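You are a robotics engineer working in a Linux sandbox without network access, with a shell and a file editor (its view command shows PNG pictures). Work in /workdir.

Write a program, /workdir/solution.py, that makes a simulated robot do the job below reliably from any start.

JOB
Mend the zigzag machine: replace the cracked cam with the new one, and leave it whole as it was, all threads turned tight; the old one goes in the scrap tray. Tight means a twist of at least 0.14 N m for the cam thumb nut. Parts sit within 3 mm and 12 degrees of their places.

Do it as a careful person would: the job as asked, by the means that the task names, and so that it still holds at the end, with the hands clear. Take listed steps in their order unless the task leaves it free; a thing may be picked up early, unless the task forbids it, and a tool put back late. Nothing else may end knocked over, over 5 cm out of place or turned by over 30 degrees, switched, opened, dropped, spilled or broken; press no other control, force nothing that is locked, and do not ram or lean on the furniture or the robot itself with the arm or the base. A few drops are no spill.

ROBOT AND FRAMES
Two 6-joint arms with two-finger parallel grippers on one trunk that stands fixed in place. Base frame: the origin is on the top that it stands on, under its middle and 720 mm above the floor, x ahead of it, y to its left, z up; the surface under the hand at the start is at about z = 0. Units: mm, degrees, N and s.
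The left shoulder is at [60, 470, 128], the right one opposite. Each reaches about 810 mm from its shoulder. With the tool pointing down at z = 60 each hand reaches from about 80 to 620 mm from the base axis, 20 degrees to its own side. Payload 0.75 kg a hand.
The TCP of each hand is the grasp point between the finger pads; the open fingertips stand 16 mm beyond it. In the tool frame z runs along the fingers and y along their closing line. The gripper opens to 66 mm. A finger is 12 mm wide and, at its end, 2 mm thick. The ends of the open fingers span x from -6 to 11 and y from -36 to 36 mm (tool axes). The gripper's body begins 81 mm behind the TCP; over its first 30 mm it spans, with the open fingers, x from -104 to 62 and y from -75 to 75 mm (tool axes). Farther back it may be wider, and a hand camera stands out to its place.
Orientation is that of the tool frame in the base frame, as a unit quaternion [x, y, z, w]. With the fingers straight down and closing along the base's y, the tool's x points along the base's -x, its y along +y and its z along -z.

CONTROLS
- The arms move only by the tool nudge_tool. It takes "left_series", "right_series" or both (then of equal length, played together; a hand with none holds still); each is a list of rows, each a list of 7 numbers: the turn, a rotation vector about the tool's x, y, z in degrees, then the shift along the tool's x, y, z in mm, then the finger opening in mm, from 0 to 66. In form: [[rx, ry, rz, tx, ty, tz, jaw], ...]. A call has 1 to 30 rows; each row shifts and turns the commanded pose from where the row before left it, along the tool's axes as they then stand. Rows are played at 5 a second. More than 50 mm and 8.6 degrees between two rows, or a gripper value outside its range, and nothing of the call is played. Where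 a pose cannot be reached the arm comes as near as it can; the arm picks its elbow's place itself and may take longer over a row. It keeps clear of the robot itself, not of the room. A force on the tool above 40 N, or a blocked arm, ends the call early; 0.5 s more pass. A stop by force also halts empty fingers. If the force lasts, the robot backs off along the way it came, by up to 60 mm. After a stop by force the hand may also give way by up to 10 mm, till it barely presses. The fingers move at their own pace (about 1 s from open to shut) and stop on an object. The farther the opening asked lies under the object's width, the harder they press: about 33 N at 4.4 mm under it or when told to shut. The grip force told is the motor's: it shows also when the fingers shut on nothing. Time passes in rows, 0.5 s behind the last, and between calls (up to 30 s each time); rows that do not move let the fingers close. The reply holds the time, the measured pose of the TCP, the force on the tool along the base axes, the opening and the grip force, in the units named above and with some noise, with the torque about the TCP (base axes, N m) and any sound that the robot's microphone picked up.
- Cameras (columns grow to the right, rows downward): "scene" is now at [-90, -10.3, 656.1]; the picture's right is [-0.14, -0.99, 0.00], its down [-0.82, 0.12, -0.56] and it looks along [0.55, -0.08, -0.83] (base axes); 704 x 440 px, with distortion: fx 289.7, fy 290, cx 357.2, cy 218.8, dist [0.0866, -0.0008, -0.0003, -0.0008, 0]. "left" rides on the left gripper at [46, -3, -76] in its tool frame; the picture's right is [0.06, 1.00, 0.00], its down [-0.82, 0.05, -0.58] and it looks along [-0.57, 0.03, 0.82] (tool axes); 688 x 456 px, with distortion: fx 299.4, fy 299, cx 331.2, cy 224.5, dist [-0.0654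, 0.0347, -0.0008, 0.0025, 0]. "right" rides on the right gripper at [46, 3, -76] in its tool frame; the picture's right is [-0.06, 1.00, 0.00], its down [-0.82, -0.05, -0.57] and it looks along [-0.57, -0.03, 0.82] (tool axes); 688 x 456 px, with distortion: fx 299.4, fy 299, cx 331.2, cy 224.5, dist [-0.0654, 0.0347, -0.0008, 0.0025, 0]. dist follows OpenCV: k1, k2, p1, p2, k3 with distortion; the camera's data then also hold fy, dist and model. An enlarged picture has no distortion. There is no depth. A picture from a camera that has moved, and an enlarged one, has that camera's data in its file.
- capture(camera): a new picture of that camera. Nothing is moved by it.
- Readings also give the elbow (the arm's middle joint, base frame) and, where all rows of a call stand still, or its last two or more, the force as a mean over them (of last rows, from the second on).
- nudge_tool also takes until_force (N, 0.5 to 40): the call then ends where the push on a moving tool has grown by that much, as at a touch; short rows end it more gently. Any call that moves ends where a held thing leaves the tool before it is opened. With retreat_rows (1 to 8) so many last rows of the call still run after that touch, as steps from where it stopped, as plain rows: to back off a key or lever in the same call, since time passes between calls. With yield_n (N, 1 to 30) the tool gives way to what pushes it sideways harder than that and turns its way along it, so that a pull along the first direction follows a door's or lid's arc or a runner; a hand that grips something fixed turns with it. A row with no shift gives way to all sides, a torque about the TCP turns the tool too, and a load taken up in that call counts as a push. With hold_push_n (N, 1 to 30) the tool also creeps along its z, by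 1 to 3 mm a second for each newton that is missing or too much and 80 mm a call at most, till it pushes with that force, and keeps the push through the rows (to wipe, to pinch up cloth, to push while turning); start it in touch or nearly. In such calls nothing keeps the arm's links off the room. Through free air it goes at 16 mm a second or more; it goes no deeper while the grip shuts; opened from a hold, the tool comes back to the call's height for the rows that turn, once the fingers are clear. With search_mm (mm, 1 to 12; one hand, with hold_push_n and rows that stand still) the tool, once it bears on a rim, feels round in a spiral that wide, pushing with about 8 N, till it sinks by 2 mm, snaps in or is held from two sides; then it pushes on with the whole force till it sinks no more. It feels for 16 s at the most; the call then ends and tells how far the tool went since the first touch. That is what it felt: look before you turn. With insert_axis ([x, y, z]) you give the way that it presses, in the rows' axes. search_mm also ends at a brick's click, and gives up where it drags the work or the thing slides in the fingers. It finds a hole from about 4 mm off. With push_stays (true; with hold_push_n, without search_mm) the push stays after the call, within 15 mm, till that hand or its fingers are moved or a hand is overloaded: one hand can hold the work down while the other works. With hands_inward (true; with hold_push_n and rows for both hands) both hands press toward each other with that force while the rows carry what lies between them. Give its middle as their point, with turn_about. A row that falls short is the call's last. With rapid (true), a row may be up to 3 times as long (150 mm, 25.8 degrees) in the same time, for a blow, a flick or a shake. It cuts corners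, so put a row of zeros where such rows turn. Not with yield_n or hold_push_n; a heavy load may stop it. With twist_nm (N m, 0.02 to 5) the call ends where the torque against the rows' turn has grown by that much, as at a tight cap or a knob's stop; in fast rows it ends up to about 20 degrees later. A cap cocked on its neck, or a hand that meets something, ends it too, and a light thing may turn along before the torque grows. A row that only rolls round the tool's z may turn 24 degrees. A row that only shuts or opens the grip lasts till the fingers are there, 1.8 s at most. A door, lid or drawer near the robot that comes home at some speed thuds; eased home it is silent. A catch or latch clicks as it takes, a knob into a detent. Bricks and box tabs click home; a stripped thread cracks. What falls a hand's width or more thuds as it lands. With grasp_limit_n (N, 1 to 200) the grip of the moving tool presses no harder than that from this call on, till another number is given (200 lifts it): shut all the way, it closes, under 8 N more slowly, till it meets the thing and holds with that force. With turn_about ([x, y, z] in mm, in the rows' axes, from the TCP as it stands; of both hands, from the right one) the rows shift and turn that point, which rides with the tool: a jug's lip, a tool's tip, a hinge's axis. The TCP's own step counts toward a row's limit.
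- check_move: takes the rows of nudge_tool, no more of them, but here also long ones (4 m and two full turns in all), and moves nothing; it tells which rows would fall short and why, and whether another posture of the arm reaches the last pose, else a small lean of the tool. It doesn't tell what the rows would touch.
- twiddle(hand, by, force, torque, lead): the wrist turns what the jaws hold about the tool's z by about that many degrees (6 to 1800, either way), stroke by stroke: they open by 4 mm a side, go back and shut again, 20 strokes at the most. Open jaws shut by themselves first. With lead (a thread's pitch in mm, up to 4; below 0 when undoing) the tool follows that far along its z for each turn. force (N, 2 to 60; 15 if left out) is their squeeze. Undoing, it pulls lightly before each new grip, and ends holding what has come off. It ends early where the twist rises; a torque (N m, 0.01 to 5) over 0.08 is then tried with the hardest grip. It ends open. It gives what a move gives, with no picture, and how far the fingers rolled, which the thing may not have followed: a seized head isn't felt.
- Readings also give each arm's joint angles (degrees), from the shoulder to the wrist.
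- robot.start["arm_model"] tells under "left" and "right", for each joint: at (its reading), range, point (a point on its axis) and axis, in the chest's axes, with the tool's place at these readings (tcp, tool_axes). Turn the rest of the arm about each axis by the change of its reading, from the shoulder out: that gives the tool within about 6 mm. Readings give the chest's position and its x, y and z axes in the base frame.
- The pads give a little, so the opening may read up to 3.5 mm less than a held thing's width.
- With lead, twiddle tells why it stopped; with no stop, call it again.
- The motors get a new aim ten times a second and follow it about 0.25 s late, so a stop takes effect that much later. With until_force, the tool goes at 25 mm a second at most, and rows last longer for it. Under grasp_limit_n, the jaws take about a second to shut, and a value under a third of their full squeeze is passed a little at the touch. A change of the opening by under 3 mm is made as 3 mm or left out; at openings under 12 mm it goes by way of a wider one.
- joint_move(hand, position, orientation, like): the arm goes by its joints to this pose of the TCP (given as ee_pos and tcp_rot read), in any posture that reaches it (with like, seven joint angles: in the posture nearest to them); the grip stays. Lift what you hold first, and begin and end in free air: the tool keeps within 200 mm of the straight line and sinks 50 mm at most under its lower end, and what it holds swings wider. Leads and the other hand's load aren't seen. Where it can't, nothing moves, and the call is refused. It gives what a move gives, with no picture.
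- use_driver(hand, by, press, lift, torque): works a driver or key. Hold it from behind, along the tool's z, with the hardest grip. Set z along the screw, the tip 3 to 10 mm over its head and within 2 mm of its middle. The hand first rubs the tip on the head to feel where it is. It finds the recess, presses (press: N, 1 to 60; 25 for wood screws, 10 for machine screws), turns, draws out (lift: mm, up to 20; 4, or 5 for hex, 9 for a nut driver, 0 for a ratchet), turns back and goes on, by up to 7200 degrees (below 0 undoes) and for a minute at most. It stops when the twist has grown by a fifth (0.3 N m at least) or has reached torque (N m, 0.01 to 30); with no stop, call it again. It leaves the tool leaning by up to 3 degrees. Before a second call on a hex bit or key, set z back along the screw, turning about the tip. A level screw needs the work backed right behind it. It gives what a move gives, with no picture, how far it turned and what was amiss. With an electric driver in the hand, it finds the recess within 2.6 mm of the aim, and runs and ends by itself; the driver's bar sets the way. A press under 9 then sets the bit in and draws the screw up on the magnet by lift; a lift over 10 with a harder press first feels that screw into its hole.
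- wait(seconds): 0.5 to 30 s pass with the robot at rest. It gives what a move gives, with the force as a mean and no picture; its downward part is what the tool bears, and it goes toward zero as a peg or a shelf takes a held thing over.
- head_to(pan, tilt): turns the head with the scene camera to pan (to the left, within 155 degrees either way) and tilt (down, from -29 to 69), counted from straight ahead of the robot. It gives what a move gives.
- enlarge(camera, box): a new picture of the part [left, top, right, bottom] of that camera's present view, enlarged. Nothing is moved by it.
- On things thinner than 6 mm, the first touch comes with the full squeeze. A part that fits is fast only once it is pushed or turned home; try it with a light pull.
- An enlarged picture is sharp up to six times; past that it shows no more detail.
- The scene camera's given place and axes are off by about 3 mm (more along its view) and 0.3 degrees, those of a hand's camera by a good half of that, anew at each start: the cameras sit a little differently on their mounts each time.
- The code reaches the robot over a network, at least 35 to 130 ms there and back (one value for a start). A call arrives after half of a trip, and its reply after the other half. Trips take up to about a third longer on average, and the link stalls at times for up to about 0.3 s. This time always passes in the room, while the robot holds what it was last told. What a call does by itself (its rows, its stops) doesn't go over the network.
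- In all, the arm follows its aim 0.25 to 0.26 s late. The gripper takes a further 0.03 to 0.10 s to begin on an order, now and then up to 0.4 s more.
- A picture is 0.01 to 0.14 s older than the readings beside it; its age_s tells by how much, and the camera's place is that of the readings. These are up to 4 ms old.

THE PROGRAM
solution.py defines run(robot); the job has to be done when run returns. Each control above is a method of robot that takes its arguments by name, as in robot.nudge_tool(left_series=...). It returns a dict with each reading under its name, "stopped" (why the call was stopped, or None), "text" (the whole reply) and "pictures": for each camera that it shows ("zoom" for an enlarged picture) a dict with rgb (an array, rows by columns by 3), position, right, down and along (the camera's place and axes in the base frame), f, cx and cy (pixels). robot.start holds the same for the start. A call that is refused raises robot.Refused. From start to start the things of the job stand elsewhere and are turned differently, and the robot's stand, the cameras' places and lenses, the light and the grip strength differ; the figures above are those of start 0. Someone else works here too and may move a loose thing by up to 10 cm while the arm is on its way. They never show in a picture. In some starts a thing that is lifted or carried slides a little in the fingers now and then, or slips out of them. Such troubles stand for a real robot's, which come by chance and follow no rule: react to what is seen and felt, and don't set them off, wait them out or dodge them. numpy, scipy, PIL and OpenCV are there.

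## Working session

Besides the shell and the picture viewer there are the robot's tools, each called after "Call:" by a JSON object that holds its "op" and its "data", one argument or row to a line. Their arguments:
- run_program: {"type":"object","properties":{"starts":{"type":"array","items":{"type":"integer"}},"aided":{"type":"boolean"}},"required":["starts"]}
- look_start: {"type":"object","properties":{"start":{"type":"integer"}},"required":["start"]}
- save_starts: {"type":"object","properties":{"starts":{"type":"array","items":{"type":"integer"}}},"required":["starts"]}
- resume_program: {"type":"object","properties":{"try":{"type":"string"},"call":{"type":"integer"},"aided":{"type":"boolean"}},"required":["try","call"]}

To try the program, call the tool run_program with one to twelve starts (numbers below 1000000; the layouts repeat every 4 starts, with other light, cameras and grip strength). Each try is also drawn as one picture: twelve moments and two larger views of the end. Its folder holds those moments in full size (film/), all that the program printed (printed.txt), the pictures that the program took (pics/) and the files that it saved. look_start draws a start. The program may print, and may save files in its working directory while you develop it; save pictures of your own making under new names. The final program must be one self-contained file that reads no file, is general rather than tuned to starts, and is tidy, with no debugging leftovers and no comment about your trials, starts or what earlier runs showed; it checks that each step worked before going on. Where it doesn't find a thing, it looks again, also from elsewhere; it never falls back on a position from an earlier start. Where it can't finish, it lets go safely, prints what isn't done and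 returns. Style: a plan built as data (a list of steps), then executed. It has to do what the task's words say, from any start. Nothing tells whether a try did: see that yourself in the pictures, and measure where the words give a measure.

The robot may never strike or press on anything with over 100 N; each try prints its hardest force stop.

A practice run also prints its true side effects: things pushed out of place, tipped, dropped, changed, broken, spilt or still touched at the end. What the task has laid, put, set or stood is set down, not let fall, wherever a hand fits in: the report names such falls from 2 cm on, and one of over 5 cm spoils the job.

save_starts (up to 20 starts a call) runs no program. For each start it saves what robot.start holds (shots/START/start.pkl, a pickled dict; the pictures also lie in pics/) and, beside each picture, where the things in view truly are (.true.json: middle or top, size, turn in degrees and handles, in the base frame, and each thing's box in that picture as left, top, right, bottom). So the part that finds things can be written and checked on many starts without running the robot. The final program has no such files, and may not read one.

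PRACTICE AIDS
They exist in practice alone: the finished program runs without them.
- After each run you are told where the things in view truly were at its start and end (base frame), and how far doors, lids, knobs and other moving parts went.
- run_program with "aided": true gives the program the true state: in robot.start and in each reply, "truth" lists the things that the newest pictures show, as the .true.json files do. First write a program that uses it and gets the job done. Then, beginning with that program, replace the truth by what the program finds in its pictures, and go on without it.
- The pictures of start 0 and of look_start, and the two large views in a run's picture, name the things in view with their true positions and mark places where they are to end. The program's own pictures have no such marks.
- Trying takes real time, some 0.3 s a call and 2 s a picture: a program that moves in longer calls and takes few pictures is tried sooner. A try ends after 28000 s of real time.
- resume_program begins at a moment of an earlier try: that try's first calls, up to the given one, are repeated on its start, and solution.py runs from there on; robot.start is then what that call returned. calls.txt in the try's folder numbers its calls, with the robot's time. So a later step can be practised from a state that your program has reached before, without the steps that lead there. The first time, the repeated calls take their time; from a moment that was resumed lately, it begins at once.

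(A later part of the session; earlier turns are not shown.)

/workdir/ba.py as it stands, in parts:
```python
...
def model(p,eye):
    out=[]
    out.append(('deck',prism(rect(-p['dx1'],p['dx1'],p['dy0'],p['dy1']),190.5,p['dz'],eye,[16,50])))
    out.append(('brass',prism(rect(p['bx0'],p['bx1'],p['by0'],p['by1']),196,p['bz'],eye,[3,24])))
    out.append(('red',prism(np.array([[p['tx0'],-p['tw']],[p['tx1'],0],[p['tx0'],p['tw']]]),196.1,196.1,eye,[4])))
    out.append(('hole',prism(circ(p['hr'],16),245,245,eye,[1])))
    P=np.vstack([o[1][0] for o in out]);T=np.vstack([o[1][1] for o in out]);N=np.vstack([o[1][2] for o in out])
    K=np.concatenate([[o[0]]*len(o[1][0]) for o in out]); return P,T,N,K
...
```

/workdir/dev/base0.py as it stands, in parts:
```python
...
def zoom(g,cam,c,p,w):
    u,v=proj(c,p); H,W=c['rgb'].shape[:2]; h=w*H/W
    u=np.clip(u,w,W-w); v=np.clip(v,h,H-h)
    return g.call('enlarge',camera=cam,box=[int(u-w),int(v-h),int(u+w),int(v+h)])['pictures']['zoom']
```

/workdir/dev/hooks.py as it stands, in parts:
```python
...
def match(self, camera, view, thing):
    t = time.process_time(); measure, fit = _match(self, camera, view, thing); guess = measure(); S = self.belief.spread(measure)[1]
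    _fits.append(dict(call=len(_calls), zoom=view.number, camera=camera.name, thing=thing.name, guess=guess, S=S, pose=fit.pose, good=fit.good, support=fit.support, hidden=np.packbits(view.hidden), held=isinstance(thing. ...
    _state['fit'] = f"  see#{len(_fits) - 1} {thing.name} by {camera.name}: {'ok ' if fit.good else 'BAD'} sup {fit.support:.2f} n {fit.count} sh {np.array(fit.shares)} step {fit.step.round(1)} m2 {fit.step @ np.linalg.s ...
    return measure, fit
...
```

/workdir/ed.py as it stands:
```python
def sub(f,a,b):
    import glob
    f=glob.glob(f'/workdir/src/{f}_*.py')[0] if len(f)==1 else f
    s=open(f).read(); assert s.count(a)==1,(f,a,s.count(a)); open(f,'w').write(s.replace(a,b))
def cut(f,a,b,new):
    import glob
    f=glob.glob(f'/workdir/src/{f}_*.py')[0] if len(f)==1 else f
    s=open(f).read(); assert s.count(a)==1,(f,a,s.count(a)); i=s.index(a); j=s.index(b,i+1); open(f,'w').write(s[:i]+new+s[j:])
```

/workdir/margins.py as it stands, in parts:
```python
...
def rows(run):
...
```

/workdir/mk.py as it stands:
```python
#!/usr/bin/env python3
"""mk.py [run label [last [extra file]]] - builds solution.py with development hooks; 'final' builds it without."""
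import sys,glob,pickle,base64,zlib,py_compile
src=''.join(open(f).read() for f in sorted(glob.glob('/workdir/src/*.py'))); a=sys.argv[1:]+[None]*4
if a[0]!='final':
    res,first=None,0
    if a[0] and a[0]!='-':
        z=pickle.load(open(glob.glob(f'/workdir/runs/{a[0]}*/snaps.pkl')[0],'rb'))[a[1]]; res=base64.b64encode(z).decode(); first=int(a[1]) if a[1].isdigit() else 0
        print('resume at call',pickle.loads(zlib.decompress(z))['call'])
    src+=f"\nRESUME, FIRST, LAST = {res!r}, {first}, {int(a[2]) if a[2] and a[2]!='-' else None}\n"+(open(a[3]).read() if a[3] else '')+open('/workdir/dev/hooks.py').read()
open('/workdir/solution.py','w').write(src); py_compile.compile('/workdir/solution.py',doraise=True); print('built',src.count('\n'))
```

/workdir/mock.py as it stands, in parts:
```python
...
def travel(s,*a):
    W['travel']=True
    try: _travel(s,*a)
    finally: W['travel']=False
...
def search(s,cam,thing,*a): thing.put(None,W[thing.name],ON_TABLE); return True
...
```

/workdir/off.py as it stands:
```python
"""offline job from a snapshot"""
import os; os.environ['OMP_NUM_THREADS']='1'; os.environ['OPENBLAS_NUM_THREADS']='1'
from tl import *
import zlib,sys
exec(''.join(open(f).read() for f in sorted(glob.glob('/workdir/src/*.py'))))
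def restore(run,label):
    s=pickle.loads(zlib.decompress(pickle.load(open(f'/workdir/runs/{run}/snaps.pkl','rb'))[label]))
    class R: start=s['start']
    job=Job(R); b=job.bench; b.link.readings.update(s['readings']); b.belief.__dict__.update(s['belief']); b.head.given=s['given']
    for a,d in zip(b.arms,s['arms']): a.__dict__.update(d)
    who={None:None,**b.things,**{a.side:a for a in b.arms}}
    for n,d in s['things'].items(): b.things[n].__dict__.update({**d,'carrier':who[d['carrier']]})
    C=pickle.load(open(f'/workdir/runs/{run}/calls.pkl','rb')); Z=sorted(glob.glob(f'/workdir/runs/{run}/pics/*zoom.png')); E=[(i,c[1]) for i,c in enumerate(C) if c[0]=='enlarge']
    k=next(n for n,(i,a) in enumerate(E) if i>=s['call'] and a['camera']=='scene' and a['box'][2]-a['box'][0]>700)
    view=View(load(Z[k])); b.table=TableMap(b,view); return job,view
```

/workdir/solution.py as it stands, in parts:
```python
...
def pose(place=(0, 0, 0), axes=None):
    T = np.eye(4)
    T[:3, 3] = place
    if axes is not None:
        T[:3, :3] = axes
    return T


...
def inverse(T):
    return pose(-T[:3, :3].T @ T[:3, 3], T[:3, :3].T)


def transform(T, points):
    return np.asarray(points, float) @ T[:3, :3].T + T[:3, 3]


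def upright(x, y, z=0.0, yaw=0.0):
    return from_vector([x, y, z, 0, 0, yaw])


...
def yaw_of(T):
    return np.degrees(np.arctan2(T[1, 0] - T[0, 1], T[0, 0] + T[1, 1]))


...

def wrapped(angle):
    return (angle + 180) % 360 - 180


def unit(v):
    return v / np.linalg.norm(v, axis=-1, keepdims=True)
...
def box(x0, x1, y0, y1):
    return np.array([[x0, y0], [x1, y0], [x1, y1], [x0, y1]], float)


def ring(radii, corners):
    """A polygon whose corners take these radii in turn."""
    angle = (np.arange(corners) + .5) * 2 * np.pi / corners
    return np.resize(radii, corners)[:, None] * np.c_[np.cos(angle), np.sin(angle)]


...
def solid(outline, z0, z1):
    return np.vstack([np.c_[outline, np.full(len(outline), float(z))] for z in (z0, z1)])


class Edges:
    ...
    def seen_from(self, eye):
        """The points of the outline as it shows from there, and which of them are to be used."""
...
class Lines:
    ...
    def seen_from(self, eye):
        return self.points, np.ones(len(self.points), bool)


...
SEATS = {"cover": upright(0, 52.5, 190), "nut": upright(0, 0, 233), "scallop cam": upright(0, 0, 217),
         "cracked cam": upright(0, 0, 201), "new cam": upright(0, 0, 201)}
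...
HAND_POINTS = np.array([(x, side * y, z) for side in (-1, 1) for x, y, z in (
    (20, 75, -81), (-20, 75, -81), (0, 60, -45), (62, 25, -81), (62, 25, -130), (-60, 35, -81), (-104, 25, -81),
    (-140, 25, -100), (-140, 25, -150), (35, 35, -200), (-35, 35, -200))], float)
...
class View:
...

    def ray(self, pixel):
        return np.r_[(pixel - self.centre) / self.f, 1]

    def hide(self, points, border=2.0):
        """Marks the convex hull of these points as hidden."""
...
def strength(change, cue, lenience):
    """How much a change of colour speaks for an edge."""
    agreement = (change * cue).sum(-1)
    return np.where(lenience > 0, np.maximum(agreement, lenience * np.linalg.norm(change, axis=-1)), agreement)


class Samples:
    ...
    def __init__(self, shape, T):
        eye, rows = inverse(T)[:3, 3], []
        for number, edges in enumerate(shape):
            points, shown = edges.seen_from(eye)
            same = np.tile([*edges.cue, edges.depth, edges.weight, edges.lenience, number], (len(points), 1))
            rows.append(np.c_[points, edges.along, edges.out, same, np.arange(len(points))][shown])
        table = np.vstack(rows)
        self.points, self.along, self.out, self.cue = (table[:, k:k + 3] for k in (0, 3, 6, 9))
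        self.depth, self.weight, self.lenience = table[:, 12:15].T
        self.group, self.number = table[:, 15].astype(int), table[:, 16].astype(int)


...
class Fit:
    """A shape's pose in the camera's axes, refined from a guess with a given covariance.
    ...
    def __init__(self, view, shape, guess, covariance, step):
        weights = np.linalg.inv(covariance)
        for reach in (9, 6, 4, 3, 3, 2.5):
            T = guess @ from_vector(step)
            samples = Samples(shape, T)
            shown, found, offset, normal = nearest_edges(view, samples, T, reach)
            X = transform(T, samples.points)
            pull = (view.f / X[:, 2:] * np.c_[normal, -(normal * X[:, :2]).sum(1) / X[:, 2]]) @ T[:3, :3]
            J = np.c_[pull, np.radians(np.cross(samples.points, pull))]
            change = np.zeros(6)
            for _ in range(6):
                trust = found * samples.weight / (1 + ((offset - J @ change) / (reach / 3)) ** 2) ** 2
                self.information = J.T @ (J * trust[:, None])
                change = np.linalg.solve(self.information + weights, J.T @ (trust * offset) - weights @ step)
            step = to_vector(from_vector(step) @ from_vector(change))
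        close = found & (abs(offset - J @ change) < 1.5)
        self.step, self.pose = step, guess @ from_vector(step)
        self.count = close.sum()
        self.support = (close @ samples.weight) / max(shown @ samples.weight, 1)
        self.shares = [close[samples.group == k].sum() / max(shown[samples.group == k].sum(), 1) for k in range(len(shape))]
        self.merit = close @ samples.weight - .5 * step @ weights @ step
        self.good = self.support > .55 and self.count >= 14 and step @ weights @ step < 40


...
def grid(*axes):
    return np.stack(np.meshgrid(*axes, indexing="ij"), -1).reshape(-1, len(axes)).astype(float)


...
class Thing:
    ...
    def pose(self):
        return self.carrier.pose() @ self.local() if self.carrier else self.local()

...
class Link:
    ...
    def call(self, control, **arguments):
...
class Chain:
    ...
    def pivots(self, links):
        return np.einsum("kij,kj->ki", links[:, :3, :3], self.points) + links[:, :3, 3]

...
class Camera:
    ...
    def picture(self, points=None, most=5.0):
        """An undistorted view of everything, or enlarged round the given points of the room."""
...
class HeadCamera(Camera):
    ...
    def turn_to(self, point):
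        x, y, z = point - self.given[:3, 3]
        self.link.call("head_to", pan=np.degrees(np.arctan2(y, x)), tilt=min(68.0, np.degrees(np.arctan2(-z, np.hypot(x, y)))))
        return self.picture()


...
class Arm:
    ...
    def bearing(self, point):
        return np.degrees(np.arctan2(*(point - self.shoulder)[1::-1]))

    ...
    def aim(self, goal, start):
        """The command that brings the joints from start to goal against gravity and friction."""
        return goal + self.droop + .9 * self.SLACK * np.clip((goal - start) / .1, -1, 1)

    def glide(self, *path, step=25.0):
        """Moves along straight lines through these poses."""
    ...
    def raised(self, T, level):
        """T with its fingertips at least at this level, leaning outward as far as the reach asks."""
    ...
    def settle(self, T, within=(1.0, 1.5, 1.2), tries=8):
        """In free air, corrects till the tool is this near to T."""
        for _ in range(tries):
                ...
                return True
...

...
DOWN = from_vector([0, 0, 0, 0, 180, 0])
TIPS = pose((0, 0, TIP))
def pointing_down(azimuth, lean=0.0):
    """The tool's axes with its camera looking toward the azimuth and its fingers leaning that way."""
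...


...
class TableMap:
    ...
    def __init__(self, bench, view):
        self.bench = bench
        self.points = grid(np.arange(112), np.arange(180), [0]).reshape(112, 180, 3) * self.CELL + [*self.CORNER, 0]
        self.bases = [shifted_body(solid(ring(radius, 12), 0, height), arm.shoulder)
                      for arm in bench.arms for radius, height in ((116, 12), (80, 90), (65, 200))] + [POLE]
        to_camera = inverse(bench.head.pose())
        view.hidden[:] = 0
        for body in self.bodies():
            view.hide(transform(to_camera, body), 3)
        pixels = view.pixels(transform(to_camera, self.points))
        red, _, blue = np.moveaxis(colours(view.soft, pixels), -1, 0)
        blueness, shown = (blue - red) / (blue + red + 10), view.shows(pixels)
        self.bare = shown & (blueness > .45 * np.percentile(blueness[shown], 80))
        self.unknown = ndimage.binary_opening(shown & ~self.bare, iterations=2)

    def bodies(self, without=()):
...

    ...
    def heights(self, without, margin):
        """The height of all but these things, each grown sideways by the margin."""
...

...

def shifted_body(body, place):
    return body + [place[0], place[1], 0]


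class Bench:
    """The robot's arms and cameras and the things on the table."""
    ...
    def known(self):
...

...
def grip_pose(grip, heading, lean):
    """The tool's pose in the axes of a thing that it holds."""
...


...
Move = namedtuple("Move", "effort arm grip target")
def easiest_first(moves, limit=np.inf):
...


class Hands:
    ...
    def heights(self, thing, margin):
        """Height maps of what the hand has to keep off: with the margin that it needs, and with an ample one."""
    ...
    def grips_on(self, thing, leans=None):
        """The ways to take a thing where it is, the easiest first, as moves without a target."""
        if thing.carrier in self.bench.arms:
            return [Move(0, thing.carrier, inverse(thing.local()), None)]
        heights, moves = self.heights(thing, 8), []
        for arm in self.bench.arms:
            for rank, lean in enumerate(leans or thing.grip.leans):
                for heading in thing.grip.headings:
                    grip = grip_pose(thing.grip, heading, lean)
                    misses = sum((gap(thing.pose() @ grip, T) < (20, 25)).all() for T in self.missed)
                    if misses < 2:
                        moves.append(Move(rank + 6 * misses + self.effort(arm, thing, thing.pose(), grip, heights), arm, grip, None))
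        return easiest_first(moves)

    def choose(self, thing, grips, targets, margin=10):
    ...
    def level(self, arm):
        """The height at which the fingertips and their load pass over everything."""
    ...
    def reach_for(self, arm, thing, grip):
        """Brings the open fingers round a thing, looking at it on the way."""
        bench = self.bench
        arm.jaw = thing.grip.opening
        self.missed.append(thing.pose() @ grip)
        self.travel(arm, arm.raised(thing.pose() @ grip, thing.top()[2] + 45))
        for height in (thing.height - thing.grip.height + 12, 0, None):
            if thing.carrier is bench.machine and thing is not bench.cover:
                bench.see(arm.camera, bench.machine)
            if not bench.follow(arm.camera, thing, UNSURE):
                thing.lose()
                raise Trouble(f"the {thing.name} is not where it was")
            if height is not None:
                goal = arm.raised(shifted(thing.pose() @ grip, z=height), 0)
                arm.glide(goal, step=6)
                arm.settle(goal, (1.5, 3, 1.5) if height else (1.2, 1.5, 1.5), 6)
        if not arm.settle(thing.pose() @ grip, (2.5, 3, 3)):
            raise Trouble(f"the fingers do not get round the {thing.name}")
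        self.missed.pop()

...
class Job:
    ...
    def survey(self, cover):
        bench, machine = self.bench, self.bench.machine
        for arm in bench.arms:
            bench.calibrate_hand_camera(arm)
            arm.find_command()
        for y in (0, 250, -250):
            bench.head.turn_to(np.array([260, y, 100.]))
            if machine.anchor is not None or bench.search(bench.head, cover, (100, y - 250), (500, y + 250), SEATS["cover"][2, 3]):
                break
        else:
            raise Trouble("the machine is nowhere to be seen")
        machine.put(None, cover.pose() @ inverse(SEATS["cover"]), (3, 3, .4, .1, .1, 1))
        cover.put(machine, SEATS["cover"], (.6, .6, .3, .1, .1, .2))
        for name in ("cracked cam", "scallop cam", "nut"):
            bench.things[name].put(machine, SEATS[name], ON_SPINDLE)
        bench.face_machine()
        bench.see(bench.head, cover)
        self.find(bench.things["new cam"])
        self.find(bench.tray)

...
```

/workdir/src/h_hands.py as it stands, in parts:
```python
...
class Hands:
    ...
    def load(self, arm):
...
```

```bash
cd /workdir && cat > /tmp/e.py <<'EOF'
import sys; sys.path.insert(0,'/workdir')
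from ed import *
sub('d', '''    def ray(self, pixel):
        return np.r_[(pixel - self.centre) / self.f, 1]

''', '')
sub('a', '''def wrapped(angle):
    return (angle + 180) % 360 - 180


''', '')
sub('d', "        self.shares = [close[samples.group == k].sum() / max(shown[samples.group == k].sum(), 1) for k in range(len(shape))]\n", '')
sub('/workdir/dev/hooks.py', " sh {np.array(fit.shares)}", "")
EOF
python3 /tmp/e.py; ./mk.py final; grep -n "\.group\|\.number" solution.py; awk 'length>124{print FILENAME":"FNR": "$0}' src/*.py
```

```text
built 1589
278:        self.group, self.number = table[:, 15].astype(int), table[:, 16].astype(int)
src/c_models.py:64:     corners = np.array([(-2, 0, 17), (8, 0, 17), (8.5, 3.5, 17), (16, 30, -30), (25, 70, -35), (-14, 0, -60), (-14, 70, -60)])
src/d_vision.py:84:         score = sum(contrast_score(view, samples, T @ poses, k * spread) for k in (1, .4)) - .3 * ((steps @ weights) * steps).sum(1)
src/d_vision.py:100:     slope = strength(-2 * ndimage.gaussian_filter1d(profile, 1.8, axis=1, order=1), samples.cue[:, None], samples.lenience[:, None])
src/f_arm.py:36:         self.at, self.limits, points, axes = (np.array(model[k], float)[self.turning] for k in ("at", "range", "point", "axis"))
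src/f_arm.py:104:         self.link.call("head_to", pan=np.degrees(np.arctan2(y, x)), tilt=min(68.0, np.degrees(np.arctan2(-z, np.hypot(x, y)))))
src/f_arm.py:189:         """Asks the robot whether the tool may come down to T, and a little lower and nearer, without meeting its own body."""
src/f_arm.py:212:         self.do("joint_move", hand=self.side, position=aim[:3, 3].tolist(), like=self.link.readings[self.side + "_joint angles"],
src/f_arm.py:275:             self.glide(self.raised(self.pose() @ unroll, min(level, (self.pose() @ TIPS)[2, 3] + 20)) @ inverse(unroll), step=8)
src/g_bench.py:95:                 bodies += [transform(tool, HAND_POINTS)] + [np.vstack([a + ball, b + ball]) for a, b in zip(pivots, pivots[1:])]
src/g_bench.py:156:             fits = [Fit(view, thing.shape, inverse(camera.pose()) @ upright(*p), np.diag(np.square(sigma)), np.zeros(6)) for p in places]
src/g_bench.py:166:         view = camera.picture(solid(box(low[0] - reach, high[0] + reach, low[1] - reach, high[1] + reach), z, z + thing.height))
src/g_bench.py:208:                 found = any(self.search(self.head, thing, corner, corner + (330, 290)) for corner in grid((-40, 280), (y - 280, y)))
src/h_hands.py:52:         stack = [other for other in self.bench.known() if other.carrier is self.bench.machine and other is not self.bench.cover]
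src/h_hands.py:66:                         moves.append(Move(rank + 6 * misses + self.effort(arm, thing, thing.pose(), grip, heights), arm, grip, None))
src/h_hands.py:74:                 moves = [Move(first + self.effort(arm, thing, target, grip, heights), arm, grip, target) for target in targets]
src/h_hands.py:144:                 over = upright(*point[:2], 300, arm.bearing(point)) @ pose((-40, 0, 0)) @ pointing_down(0, -10) @ inverse(TIPS)
src/i_job.py:136:         arm.settle(upright(*nut.pose()[:3, 3] + (0, 0, 1.5)) @ grip_pose(nut.grip, yaw_of(arm.pose() @ DOWN), 0), (1.5, 2.3, 2.5), 6)
src/i_job.py:210:             if machine.anchor is not None or bench.search(bench.head, cover, (100, y - 250), (500, y + 250), SEATS["cover"][2, 3]):
```

```bash
cd /workdir && cat > /tmp/e.py <<'EOF'
import sys; sys.path.insert(0,'/workdir')
from ed import *
sub('d', '''        for number, edges in enumerate(shape):
            points, shown = edges.seen_from(eye)
            same = np.tile([*edges.cue, edges.depth, edges.weight, edges.lenience, number], (len(points), 1))
            rows.append(np.c_[points, edges.along, edges.out, same, np.arange(len(points))][shown])''', '''        for edges in shape:
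            points, shown = edges.seen_from(eye)
            same = np.tile([*edges.cue, edges.depth, edges.weight, edges.lenience], (len(points), 1))
            rows.append(np.c_[points, edges.along, edges.out, same][shown])''')
sub('d', '''        self.depth, self.weight, self.lenience = table[:, 12:15].T
        self.group, self.number = table[:, 15].astype(int), table[:, 16].astype(int)
''', '''        self.depth, self.weight, self.lenience = table[:, 12:].T
''')
sub('c', "    corners = np.array([(-2, 0, 17), (8, 0, 17), (8.5, 3.5, 17), (16, 30, -30), (25, 70, -35), (-14, 0, -60), (-14, 70, -60)])",
 "    corners = np.array([(-2, 0, 17), (8, 0, 17), (8.5, 3.5, 17), (16, 30, -30), (25, 70, -35),\n                        (-14, 0, -60), (-14, 70, -60)])")
sub('d', '''for k in (1, .4)) - .3 * ((steps @ weights) * steps).sum(1)
''', '''for k in (1, .4))
        score -= .3 * ((steps @ weights) * steps).sum(1)
''')
sub('d', '''    slope = strength(-2 * ndimage.gaussian_filter1d(profile, 1.8, axis=1, order=1), samples.cue[:, None], samples.lenience[:, None])
''', '''    change = -2 * ndimage.gaussian_filter1d(profile, 1.8, axis=1, order=1)
    slope = strength(change, samples.cue[:, None], samples.lenience[:, None])
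''')
sub('f', '''        self.at, self.limits, points, axes = (np.array(model[k], float)[self.turning] for k in ("at", "range", "point", "axis"))''',
'''        self.at, self.limits, points, axes = (np.array(model[key], float)[self.turning]
                                              for key in ("at", "range", "point", "axis"))''')
sub('f', '''        self.link.call("head_to", pan=np.degrees(np.arctan2(y, x)), tilt=min(68.0, np.degrees(np.arctan2(-z, np.hypot(x, y)))))''',
'''        pan, tilt = np.degrees(np.arctan2([y, -z], [x, np.hypot(x, y)]))
        self.link.call("head_to", pan=pan, tilt=min(68.0, tilt))''')
sub('f', '''Asks the robot whether the tool may come down to T, and a little lower and nearer, without meeting its own body.''', '''Asks the robot whether the tool may come down to T, with a little to spare, without meeting its body.''')
sub('f', '''position=aim[:3, 3].tolist(), like=self.link.readings[self.side + "_joint angles"],
                orientation=Rotation.from_matrix(aim[:3, :3]).as_quat().tolist())''', '''position=aim[:3, 3].tolist(),
                orientation=Rotation.from_matrix(aim[:3, :3]).as_quat().tolist(),
                like=self.link.readings[self.side + "_joint angles"])''')
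sub('f', '''            self.glide(self.raised(self.pose() @ unroll, min(level, (self.pose() @ TIPS)[2, 3] + 20)) @ inverse(unroll), step=8)
''', '''            clear = self.raised(self.pose() @ unroll, min(level, (self.pose() @ TIPS)[2, 3] + 20))
            self.glide(clear @ inverse(unroll), step=8)
''')
sub('g', '''                bodies += [transform(tool, HAND_POINTS)] + [np.vstack([a + ball, b + ball]) for a, b in zip(pivots, pivots[1:])]
''', '''                bodies.append(transform(tool, HAND_POINTS))
                bodies += [np.vstack([a + ball, b + ball]) for a, b in zip(pivots, pivots[1:])]
''')
sub('g', '''            fits = [Fit(view, thing.shape, inverse(camera.pose()) @ upright(*p), np.diag(np.square(sigma)), np.zeros(6)) for p in places]
''', '''            guesses = [inverse(camera.pose()) @ upright(*turned) for turned in places]
            fits = [Fit(view, thing.shape, guess, np.diag(np.square(sigma)), np.zeros(6)) for guess in guesses]
''')
sub('g', '''        view = camera.picture(solid(box(low[0] - reach, high[0] + reach, low[1] - reach, high[1] + reach), z, z + thing.height))
''', '''        area = box(low[0] - reach, high[0] + reach, low[1] - reach, high[1] + reach)
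        view = camera.picture(solid(area, z, z + thing.height))
''')
sub('g', '''                found = any(self.search(self.head, thing, corner, corner + (330, 290)) for corner in grid((-40, 280), (y - 280, y)))
''', '''                corners = grid((-40, 280), (y - 280, y))
                found = any(self.search(self.head, thing, corner, corner + (330, 290)) for corner in corners)
''')
sub('h', '''        stack = [other for other in self.bench.known() if other.carrier is self.bench.machine and other is not self.bench.cover]
        return [self.bench.table.heights(''', '''        bench = self.bench
        stack = [other for other in bench.known() if other.carrier is bench.machine and other is not bench.cover]
        return [bench.table.heights(''')
sub('h', '''                    if misses < 2:
                        moves.append(Move(rank + 6 * misses + self.effort(arm, thing, thing.pose(), grip, heights), arm, grip, None))
''', '''                    if misses < 2:
                        effort = rank + 6 * misses + self.effort(arm, thing, thing.pose(), grip, heights)
                        moves.append(Move(effort, arm, grip, None))
''')
sub('h', '''                moves = [Move(first + self.effort(arm, thing, target, grip, heights), arm, grip, target) for target in targets]
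                moves = easiest_first(moves, best.effort)
''', '''                moves = easiest_first([Move(first + self.effort(arm, thing, target, grip, heights), arm, grip, target)
                                       for target in targets], best.effort)
''')
sub('h', '''                over = upright(*point[:2], 300, arm.bearing(point)) @ pose((-40, 0, 0)) @ pointing_down(0, -10) @ inverse(TIPS)
                arm.jaw = 66
                arm.travel(arm.raised(over, 0), self.level(arm))
''', '''                tips = upright(*point[:2], 300, arm.bearing(point)) @ pose((-40, 0, 0)) @ pointing_down(0, -10)
                arm.jaw = 66
                arm.travel(arm.raised(tips @ inverse(TIPS), 0), self.level(arm))
''')
sub('i', '''        arm.settle(upright(*nut.pose()[:3, 3] + (0, 0, 1.5)) @ grip_pose(nut.grip, yaw_of(arm.pose() @ DOWN), 0), (1.5, 2.3, 2.5), 6)
''', '''        grip = grip_pose(nut.grip, yaw_of(arm.pose() @ DOWN), 0)
        arm.settle(upright(*nut.pose()[:3, 3] + (0, 0, 1.5)) @ grip, (1.5, 2.3, 2.5), 6)
''')
sub('i', '''        for y in (0, 250, -250):
            bench.head.turn_to(np.array([260, y, 100.]))
            if machine.anchor is not None or bench.search(bench.head, cover, (100, y - 250), (500, y + 250), SEATS["cover"][2, 3]):
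''', '''        height = SEATS["cover"][2, 3]
        for y in (0, 250, -250):
            bench.head.turn_to(np.array([260, y, 100.]))
            if machine.anchor is not None or bench.search(bench.head, cover, (100, y - 250), (500, y + 250), height):
''')
sub('g', '''        self.bases = [shifted_body(solid(ring(radius, 12), 0, height), arm.shoulder)
''', '''        self.bases = [solid(ring(radius, 12) + arm.shoulder[:2], 0, height)
''')
sub('g', '''def shifted_body(body, place):
    return body + [place[0], place[1], 0]


''', '')
EOF
python3 /tmp/e.py; python3 mock.py 0:2; ./mk.py final; awk 'length>124{print FILENAME":"FNR": "$0}' src/*.py; cp -r src src_041; cp solution.py final_041.py; tail -30 solution.py
```

```text
  0 ok   m(195,5,0) cam(165,320,-131) tray(145,-260,0) leaf[ 432. -310.] [] 
  1 ok   m(244,-23,-1) cam(204,-247,93) tray(215,336,-2) leaf[507. 354.] [] 
built 1599
                step.action(self, self.bench.things[step.thing])
                return True
            except TROUBLES as trouble:
                print(f"{step.text}: {trouble}")
                self.free_hands()
        return False


Step = namedtuple("Step", "action thing text")
PLAN = [
    Step(Job.survey, "cover", "find the machine, the new cam and the tray"),
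    Step(Job.take_off, "cover", "take the cover off"),
    Step(Job.take_off, "nut", "undo the thumb nut"),
    Step(Job.take_off, "scallop cam", "take the scallop cam off"),
    Step(Job.scrap, "cracked cam", "lay the cracked cam in the scrap tray"),
    Step(Job.put_on, "new cam", "fit the new cam"),
    Step(Job.put_on, "scallop cam", "put the scallop cam back"),
    Step(Job.screw_on, "nut", "screw the thumb nut on tight"),
    Step(Job.put_on, "cover", "put the cover back"),
    Step(Job.scrap, "cracked cam", "see that the cracked cam still lies in the tray"),
]


def run(robot):
    job = Job(robot)
    for number, step in enumerate(PLAN):
        if not job.carry_out(step):
            print("Not done: " + "; ".join(rest.text for rest in PLAN[number:]) + ".")
            return
    print("Done: the new cam is in, the machine is whole and the cracked cam lies in the tray.")
```

Call:
{"op": "run_program", "data": {
  "starts": [103,104,105,106,107,108,109,110,111,112,113,114]
}}

```text
start 103: the program ran to its end; ended at 725 s after 532 calls; force stops 0; side effects: none; picture: runs/041_start103/film.png
truly, at the start (base frame, mm): new cam middle [165.0, 320.0, 8.0], turned -65.0 degrees; top cover middle [195.0, 57.0, 230.0], turned -90.0 degrees; scrap tray top [145.0, -260.0, 4.0], turned -90.0 degrees; leaflet middle [427.0, -336.0, 133.0], turned -93.0 degrees; fabric bolt middle [360.0, -800.0, 203.0], turned -91.0 degrees; scrap tray middle [145.0, -260.0, 13.0], turned -90.0 degrees
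truly, at the end (base frame, mm): top cover middle [195.0, 57.0, 230.0], turned -90.0 degrees; cracked cam middle [148.0, -256.0, 12.0], turned -110.0 degrees; scrap tray top [145.0, -260.0, 4.0], turned -90.0 degrees; leaflet middle [427.0, -336.0, 133.0], turned -93.0 degrees; fabric bolt middle [360.0, -800.0, 203.0], turned -91.0 degrees; scrap tray middle [145.0, -260.0, 13.0], turned -90.0 degrees
the nut holds a twist of 0.23 N m
Done: the new cam is in, the machine is whole and the cracked cam lies in the tray.

start 104: the program ran to its end; ended at 669 s after 605 calls; force stops 0; side effects: none; picture: runs/041_start104/film.png
truly, at the start (base frame, mm): new cam middle [165.0, 320.0, 8.0], turned -65.0 degrees; top cover middle [195.0, 57.0, 230.0], turned -90.0 degrees; scrap tray top [145.0, -260.0, 4.0], turned -90.0 degrees; leaflet middle [411.0, -307.0, 133.0], turned -86.0 degrees; fabric bolt middle [360.0, -800.0, 203.0], turned -91.0 degrees; scrap tray middle [145.0, -260.0, 13.0], turned -90.0 degrees
truly, at the end (base frame, mm): top cover middle [195.0, 58.0, 230.0], turned -90.0 degrees; cracked cam middle [148.0, -256.0, 12.0], turned -111.0 degrees; scrap tray top [145.0, -260.0, 4.0], turned -90.0 degrees; leaflet middle [411.0, -307.0, 133.0], turned -86.0 degrees; fabric bolt middle [360.0, -800.0, 203.0], turned -91.0 degrees; scrap tray middle [145.0, -260.0, 13.0], turned -90.0 degrees
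fit the new cam: the new cam is not where it was
the nut holds a twist of 0.21 N m
Done: the new cam is in, the machine is whole and the cracked cam lies in the tray.

start 105: the program ran to its end; ended at 662 s after 591 calls; force stops 0; side effects: none; picture: runs/041_start105/film.png
truly, at the start (base frame, mm): new cam middle [165.0, 320.0, 8.0], turned -65.0 degrees; top cover middle [195.0, 57.0, 230.0], turned -90.0 degrees; scrap tray top [145.0, -260.0, 4.0], turned -90.0 degrees; leaflet middle [425.0, -315.0, 133.0], turned -81.0 degrees; fabric bolt middle [360.0, -800.0, 203.0], turned -91.0 degrees; scrap tray middle [145.0, -260.0, 13.0], turned -90.0 degrees
truly, at the end (base frame, mm): top cover middle [195.0, 57.0, 230.0], turned -90.0 degrees; cracked cam middle [147.0, -255.0, 12.0], turned -111.0 degrees; scrap tray top [145.0, -260.0, 4.0], turned -90.0 degrees; leaflet middle [425.0, -315.0, 133.0], turned -81.0 degrees; fabric bolt middle [360.0, -800.0, 203.0], turned -91.0 degrees; scrap tray middle [145.0, -260.0, 13.0], turned -90.0 degrees
the nut holds a twist of 0.25 N m
Done: the new cam is in, the machine is whole and the cracked cam lies in the tray.

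start 106: the program ran to its end; ended at 664 s after 496 calls; force stops 0; side effects: none; picture: runs/041_start106/film.png
truly, at the start (base frame, mm): new cam middle [165.0, 320.0, 8.0], turned -65.0 degrees; top cover middle [195.0, 57.0, 230.0], turned -90.0 degrees; scrap tray top [145.0, -260.0, 4.0], turned -90.0 degrees; leaflet middle [464.0, -315.0, 133.0], turned -74.0 degrees; fabric bolt middle [360.0, -800.0, 203.0], turned -91.0 degrees; scrap tray middle [145.0, -260.0, 13.0], turned -90.0 degrees
truly, at the end (base frame, mm): top cover middle [195.0, 57.0, 230.0], turned -90.0 degrees; cracked cam middle [150.0, -258.0, 12.0], turned -111.0 degrees; scrap tray top [145.0, -260.0, 4.0], turned -90.0 degrees; leaflet middle [464.0, -315.0, 133.0], turned -74.0 degrees; fabric bolt middle [360.0, -800.0, 203.0], turned -91.0 degrees; scrap tray middle [145.0, -260.0, 13.0], turned -90.0 degrees
the nut holds a twist of 0.20 N m
Done: the new cam is in, the machine is whole and the cracked cam lies in the tray.

start 107: the program ran to its end; ended at 687 s after 518 calls; force stops 0; side effects: none; picture: runs/041_start107/film.png
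truly, at the start (base frame, mm): new cam middle [165.0, 320.0, 8.0], turned -65.0 degrees; top cover middle [195.0, 57.0, 230.0], turned -90.0 degrees; scrap tray top [145.0, -260.0, 4.0], turned -90.0 degrees; leaflet middle [427.0, -336.0, 133.0], turned -93.0 degrees; fabric bolt middle [360.0, -800.0, 203.0], turned -91.0 degrees; scrap tray middle [145.0, -260.0, 13.0], turned -90.0 degrees
truly, at the end (base frame, mm): top cover middle [195.0, 58.0, 230.0], turned -90.0 degrees; cracked cam middle [148.0, -254.0, 12.0], turned -110.0 degrees; scrap tray top [145.0, -260.0, 4.0], turned -90.0 degrees; leaflet middle [427.0, -336.0, 133.0], turned -93.0 degrees; fabric bolt middle [360.0, -800.0, 203.0], turned -91.0 degrees; scrap tray middle [145.0, -260.0, 13.0], turned -90.0 degrees
the nut holds a twist of 0.24 N m
Done: the new cam is in, the machine is whole and the cracked cam lies in the tray.

start 108: the program ran to its end; ended at 688 s after 495 calls; force stops 0; side effects: none; picture: runs/041_start108/film.png
truly, at the start (base frame, mm): new cam middle [165.0, 320.0, 8.0], turned -65.0 degrees; top cover middle [195.0, 57.0, 230.0], turned -90.0 degrees; scrap tray top [145.0, -260.0, 4.0], turned -90.0 degrees; leaflet middle [411.0, -307.0, 133.0], turned -86.0 degrees; fabric bolt middle [360.0, -800.0, 203.0], turned -91.0 degrees; scrap tray middle [145.0, -260.0, 13.0], turned -90.0 degrees
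truly, at the end (base frame, mm): top cover middle [195.0, 58.0, 230.0], turned -90.0 degrees; cracked cam middle [147.0, -257.0, 12.0], turned -111.0 degrees; scrap tray top [145.0, -260.0, 4.0], turned -90.0 degrees; leaflet middle [411.0, -307.0, 133.0], turned -86.0 degrees; fabric bolt middle [360.0, -800.0, 203.0], turned -91.0 degrees; scrap tray middle [145.0, -260.0, 13.0], turned -90.0 degrees
the nut holds a twist of 0.34 N m
Done: the new cam is in, the machine is whole and the cracked cam lies in the tray.

start 109: the program ran to its end; ended at 682 s after 617 calls; force stops 0; side effects: none; picture: runs/041_start109/film.png
truly, at the start (base frame, mm): new cam middle [165.0, 320.0, 8.0], turned -65.0 degrees; top cover middle [195.0, 57.0, 230.0], turned -90.0 degrees; scrap tray top [145.0, -260.0, 4.0], turned -90.0 degrees; leaflet middle [425.0, -315.0, 133.0], turned -81.0 degrees; fabric bolt middle [360.0, -800.0, 203.0], turned -91.0 degrees; scrap tray middle [145.0, -260.0, 13.0], turned -90.0 degrees
truly, at the end (base frame, mm): top cover middle [196.0, 57.0, 230.0], turned -90.0 degrees; cracked cam middle [148.0, -255.0, 12.0], turned -111.0 degrees; scrap tray top [145.0, -260.0, 4.0], turned -90.0 degrees; leaflet middle [425.0, -315.0, 133.0], turned -81.0 degrees; fabric bolt middle [360.0, -800.0, 203.0], turned -91.0 degrees; scrap tray middle [145.0, -260.0, 13.0], turned -90.0 degrees
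the nut holds a twist of 0.21 N m
Done: the new cam is in, the machine is whole and the cracked cam lies in the tray.

start 110: the program ran to its end; ended at 702 s after 518 calls; force stops 0; side effects: none; picture: runs/041_start110/film.png
truly, at the start (base frame, mm): new cam middle [165.0, 320.0, 8.0], turned -65.0 degrees; top cover middle [195.0, 57.0, 230.0], turned -90.0 degrees; scrap tray top [145.0, -260.0, 4.0], turned -90.0 degrees; leaflet middle [464.0, -315.0, 133.0], turned -74.0 degrees; fabric bolt middle [360.0, -800.0, 203.0], turned -91.0 degrees; scrap tray middle [145.0, -260.0, 13.0], turned -90.0 degrees
truly, at the end (base frame, mm): top cover middle [196.0, 57.0, 230.0], turned -90.0 degrees; cracked cam middle [148.0, -258.0, 12.0], turned -111.0 degrees; scrap tray top [145.0, -260.0, 4.0], turned -90.0 degrees; leaflet middle [464.0, -315.0, 133.0], turned -74.0 degrees; fabric bolt middle [360.0, -800.0, 203.0], turned -91.0 degrees; scrap tray middle [145.0, -260.0, 13.0], turned -90.0 degrees
the nut holds a twist of 0.23 N m
Done: the new cam is in, the machine is whole and the cracked cam lies in the tray.

start 111: the program ran to its end; ended at 718 s after 515 calls; force stops 0; side effects: none; picture: runs/041_start111/film.png
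truly, at the start (base frame, mm): new cam middle [165.0, 320.0, 8.0], turned -65.0 degrees; top cover middle [195.0, 57.0, 230.0], turned -90.0 degrees; scrap tray top [145.0, -260.0, 4.0], turned -90.0 degrees; leaflet middle [427.0, -336.0, 133.0], turned -93.0 degrees; fabric bolt middle [360.0, -800.0, 203.0], turned -91.0 degrees; scrap tray middle [145.0, -260.0, 13.0], turned -90.0 degrees
truly, at the end (base frame, mm): top cover middle [195.0, 57.0, 230.0], turned -90.0 degrees; cracked cam middle [147.0, -254.0, 12.0], turned -111.0 degrees; scrap tray top [145.0, -260.0, 4.0], turned -90.0 degrees; leaflet middle [427.0, -336.0, 133.0], turned -93.0 degrees; fabric bolt middle [360.0, -800.0, 203.0], turned -91.0 degrees; scrap tray middle [145.0, -260.0, 13.0], turned -90.0 degrees
the nut holds a twist of 0.29 N m
Done: the new cam is in, the machine is whole and the cracked cam lies in the tray.

start 112: the program ran to its end; ended at 730 s after 630 calls; force stops 0; side effects: none; picture: runs/041_start112/film.png
truly, at the start (base frame, mm): new cam middle [165.0, 320.0, 8.0], turned -65.0 degrees; top cover middle [195.0, 57.0, 230.0], turned -90.0 degrees; scrap tray top [145.0, -260.0, 4.0], turned -90.0 degrees; leaflet middle [411.0, -307.0, 133.0], turned -86.0 degrees; fabric bolt middle [360.0, -800.0, 203.0], turned -91.0 degrees; scrap tray middle [145.0, -260.0, 13.0], turned -90.0 degrees
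truly, at the end (base frame, mm): top cover middle [196.0, 57.0, 230.0], turned -90.0 degrees; cracked cam middle [146.0, -260.0, 12.0], turned -111.0 degrees; scrap tray top [145.0, -260.0, 4.0], turned -90.0 degrees; leaflet middle [411.0, -307.0, 133.0], turned -86.0 degrees; fabric bolt middle [360.0, -800.0, 203.0], turned -91.0 degrees; scrap tray middle [145.0, -260.0, 13.0], turned -90.0 degrees
the nut holds a twist of 0.29 N m
Done: the new cam is in, the machine is whole and the cracked cam lies in the tray.

start 113: the program ran to its end; ended at 663 s after 601 calls; force stops 0; side effects: none; picture: runs/041_start113/film.png
truly, at the start (base frame, mm): new cam middle [165.0, 320.0, 8.0], turned -65.0 degrees; top cover middle [195.0, 57.0, 230.0], turned -90.0 degrees; scrap tray top [145.0, -260.0, 4.0], turned -90.0 degrees; leaflet middle [425.0, -315.0, 133.0], turned -81.0 degrees; fabric bolt middle [360.0, -800.0, 203.0], turned -91.0 degrees; scrap tray middle [145.0, -260.0, 13.0], turned -90.0 degrees
truly, at the end (base frame, mm): top cover middle [196.0, 57.0, 230.0], turned -90.0 degrees; cracked cam middle [147.0, -255.0, 12.0], turned -110.0 degrees; scrap tray top [145.0, -260.0, 4.0], turned -90.0 degrees; leaflet middle [425.0, -315.0, 133.0], turned -81.0 degrees; fabric bolt middle [360.0, -800.0, 203.0], turned -91.0 degrees; scrap tray middle [145.0, -260.0, 13.0], turned -90.0 degrees
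the nut holds a twist of 0.27 N m
Done: the new cam is in, the machine is whole and the cracked cam lies in the tray.

start 114: the program ran to its end; ended at 702 s after 521 calls; force stops 0; side effects: none; picture: runs/041_start114/film.png
truly, at the start (base frame, mm): new cam middle [165.0, 320.0, 8.0], turned -65.0 degrees; top cover middle [195.0, 57.0, 230.0], turned -90.0 degrees; scrap tray top [145.0, -260.0, 4.0], turned -90.0 degrees; leaflet middle [464.0, -315.0, 133.0], turned -74.0 degrees; fabric bolt middle [360.0, -800.0, 203.0], turned -91.0 degrees; scrap tray middle [145.0, -260.0, 13.0], turned -90.0 degrees
truly, at the end (base frame, mm): top cover middle [195.0, 57.0, 230.0], turned -90.0 degrees; cracked cam middle [149.0, -259.0, 12.0], turned -112.0 degrees; scrap tray top [145.0, -260.0, 4.0], turned -90.0 degrees; leaflet middle [464.0, -315.0, 133.0], turned -74.0 degrees; fabric bolt middle [360.0, -800.0, 203.0], turned -91.0 degrees; scrap tray middle [145.0, -260.0, 13.0], turned -90.0 degrees
the nut holds a twist of 0.21 N m
Done: the new cam is in, the machine is whole and the cracked cam lies in the tray.
```

```bash
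cd /workdir && ls runs/041_start103 runs/041_start103/film; ls runs/041_start103/pics | tail -5; head -5 runs/041_start103/calls.txt | cut -c1-200; grep -n "enlarge.*scene" runs/041_start103/calls.txt | tail -50 | cut -c1-130
```

```text
runs/041_start103:
calls.txt
film
film.png
pics
printed.txt
solution.py

runs/041_start103/film:
00_0s.png
01_31s.png
02_68s.png
03_95s.png
04_122s.png
05_171s.png
06_223s.png
07_314s.png
08_391s.png
09_485s.png
10_669s.png
11_725s.png
579_zoom.png
580_zoom.json
580_zoom.png
581_zoom.json
581_zoom.png
1 0.1 s enlarge
2 1.6 s joint_move
3 1.6 s enlarge
4 3.0 s joint_move
5 4.2 s head_to
```

View /workdir/runs/041_start104/film.png

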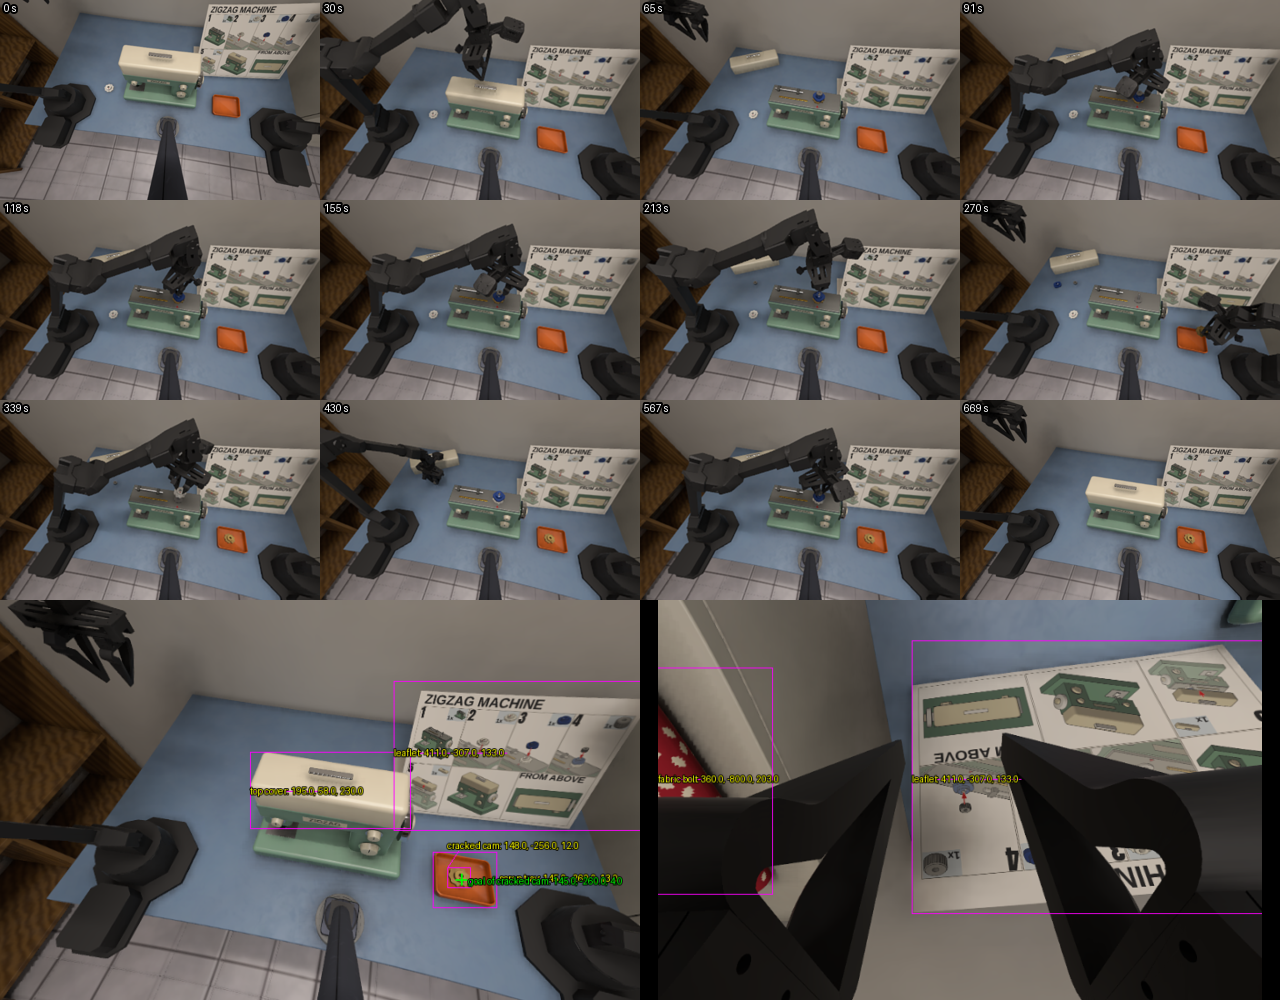

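```bash
cd /workdir && cat > stack.py <<'EOF'
import sys,glob,json,cv2,numpy as np
rows=[]
for d in sorted(glob.glob(f'runs/{sys.argv[1]}_start*'),key=lambda s:int(s.split('start')[1])):
    crops=[]; fs=[]
    for f in sorted(glob.glob(d+'/pics/*zoom.json')):
        j=json.load(open(f)); j=j.get('camera',j) if isinstance(j.get('camera'),dict) else j
        if j['position'][2]<600: continue
        R=np.array([j[k] for k in('right','down','along')]); P=lambda p:(lambda x:j['f']*x[:2]/x[2]+[j['cx'],j['cy']])(R@(np.array(p)-j['position']))
        c=P([195,5,220]); mid=P([195,57,220])
        if 800<j['f']<1500 and abs(mid-[352,220]).max()<70:
            h=int(j['f']*45/520); im=cv2.imread(f[:-4]+'png'); im=cv2.copyMakeBorder(im,200,200,200,200,0); x,y=(c+200).astype(int)
            im=cv2.resize(im[y-h:y+h,x-h:x+h],(125,125),interpolation=cv2.INTER_AREA); crops.append(np.clip(im*(140/im.mean()),0,255).astype('u1'))
    # keep the views with the cover off (their border is not plain cream)
    crops=[c for c in crops if (c[...,2]>c[...,0].astype(int)+12).mean()<.6 or c.std()>45]
    crops=crops[:13]; row=np.hstack(crops+[np.zeros((125,125,3),'u1')]*(13-len(crops))); cv2.putText(row,d.split('start')[1],(2,14),0,.5,(0,0,255),2); rows.append(row)
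cv2.imwrite('/tmp/stack.png',np.vstack(rows))
EOF
python3 stack.py 041
```

```text
(no output)
```

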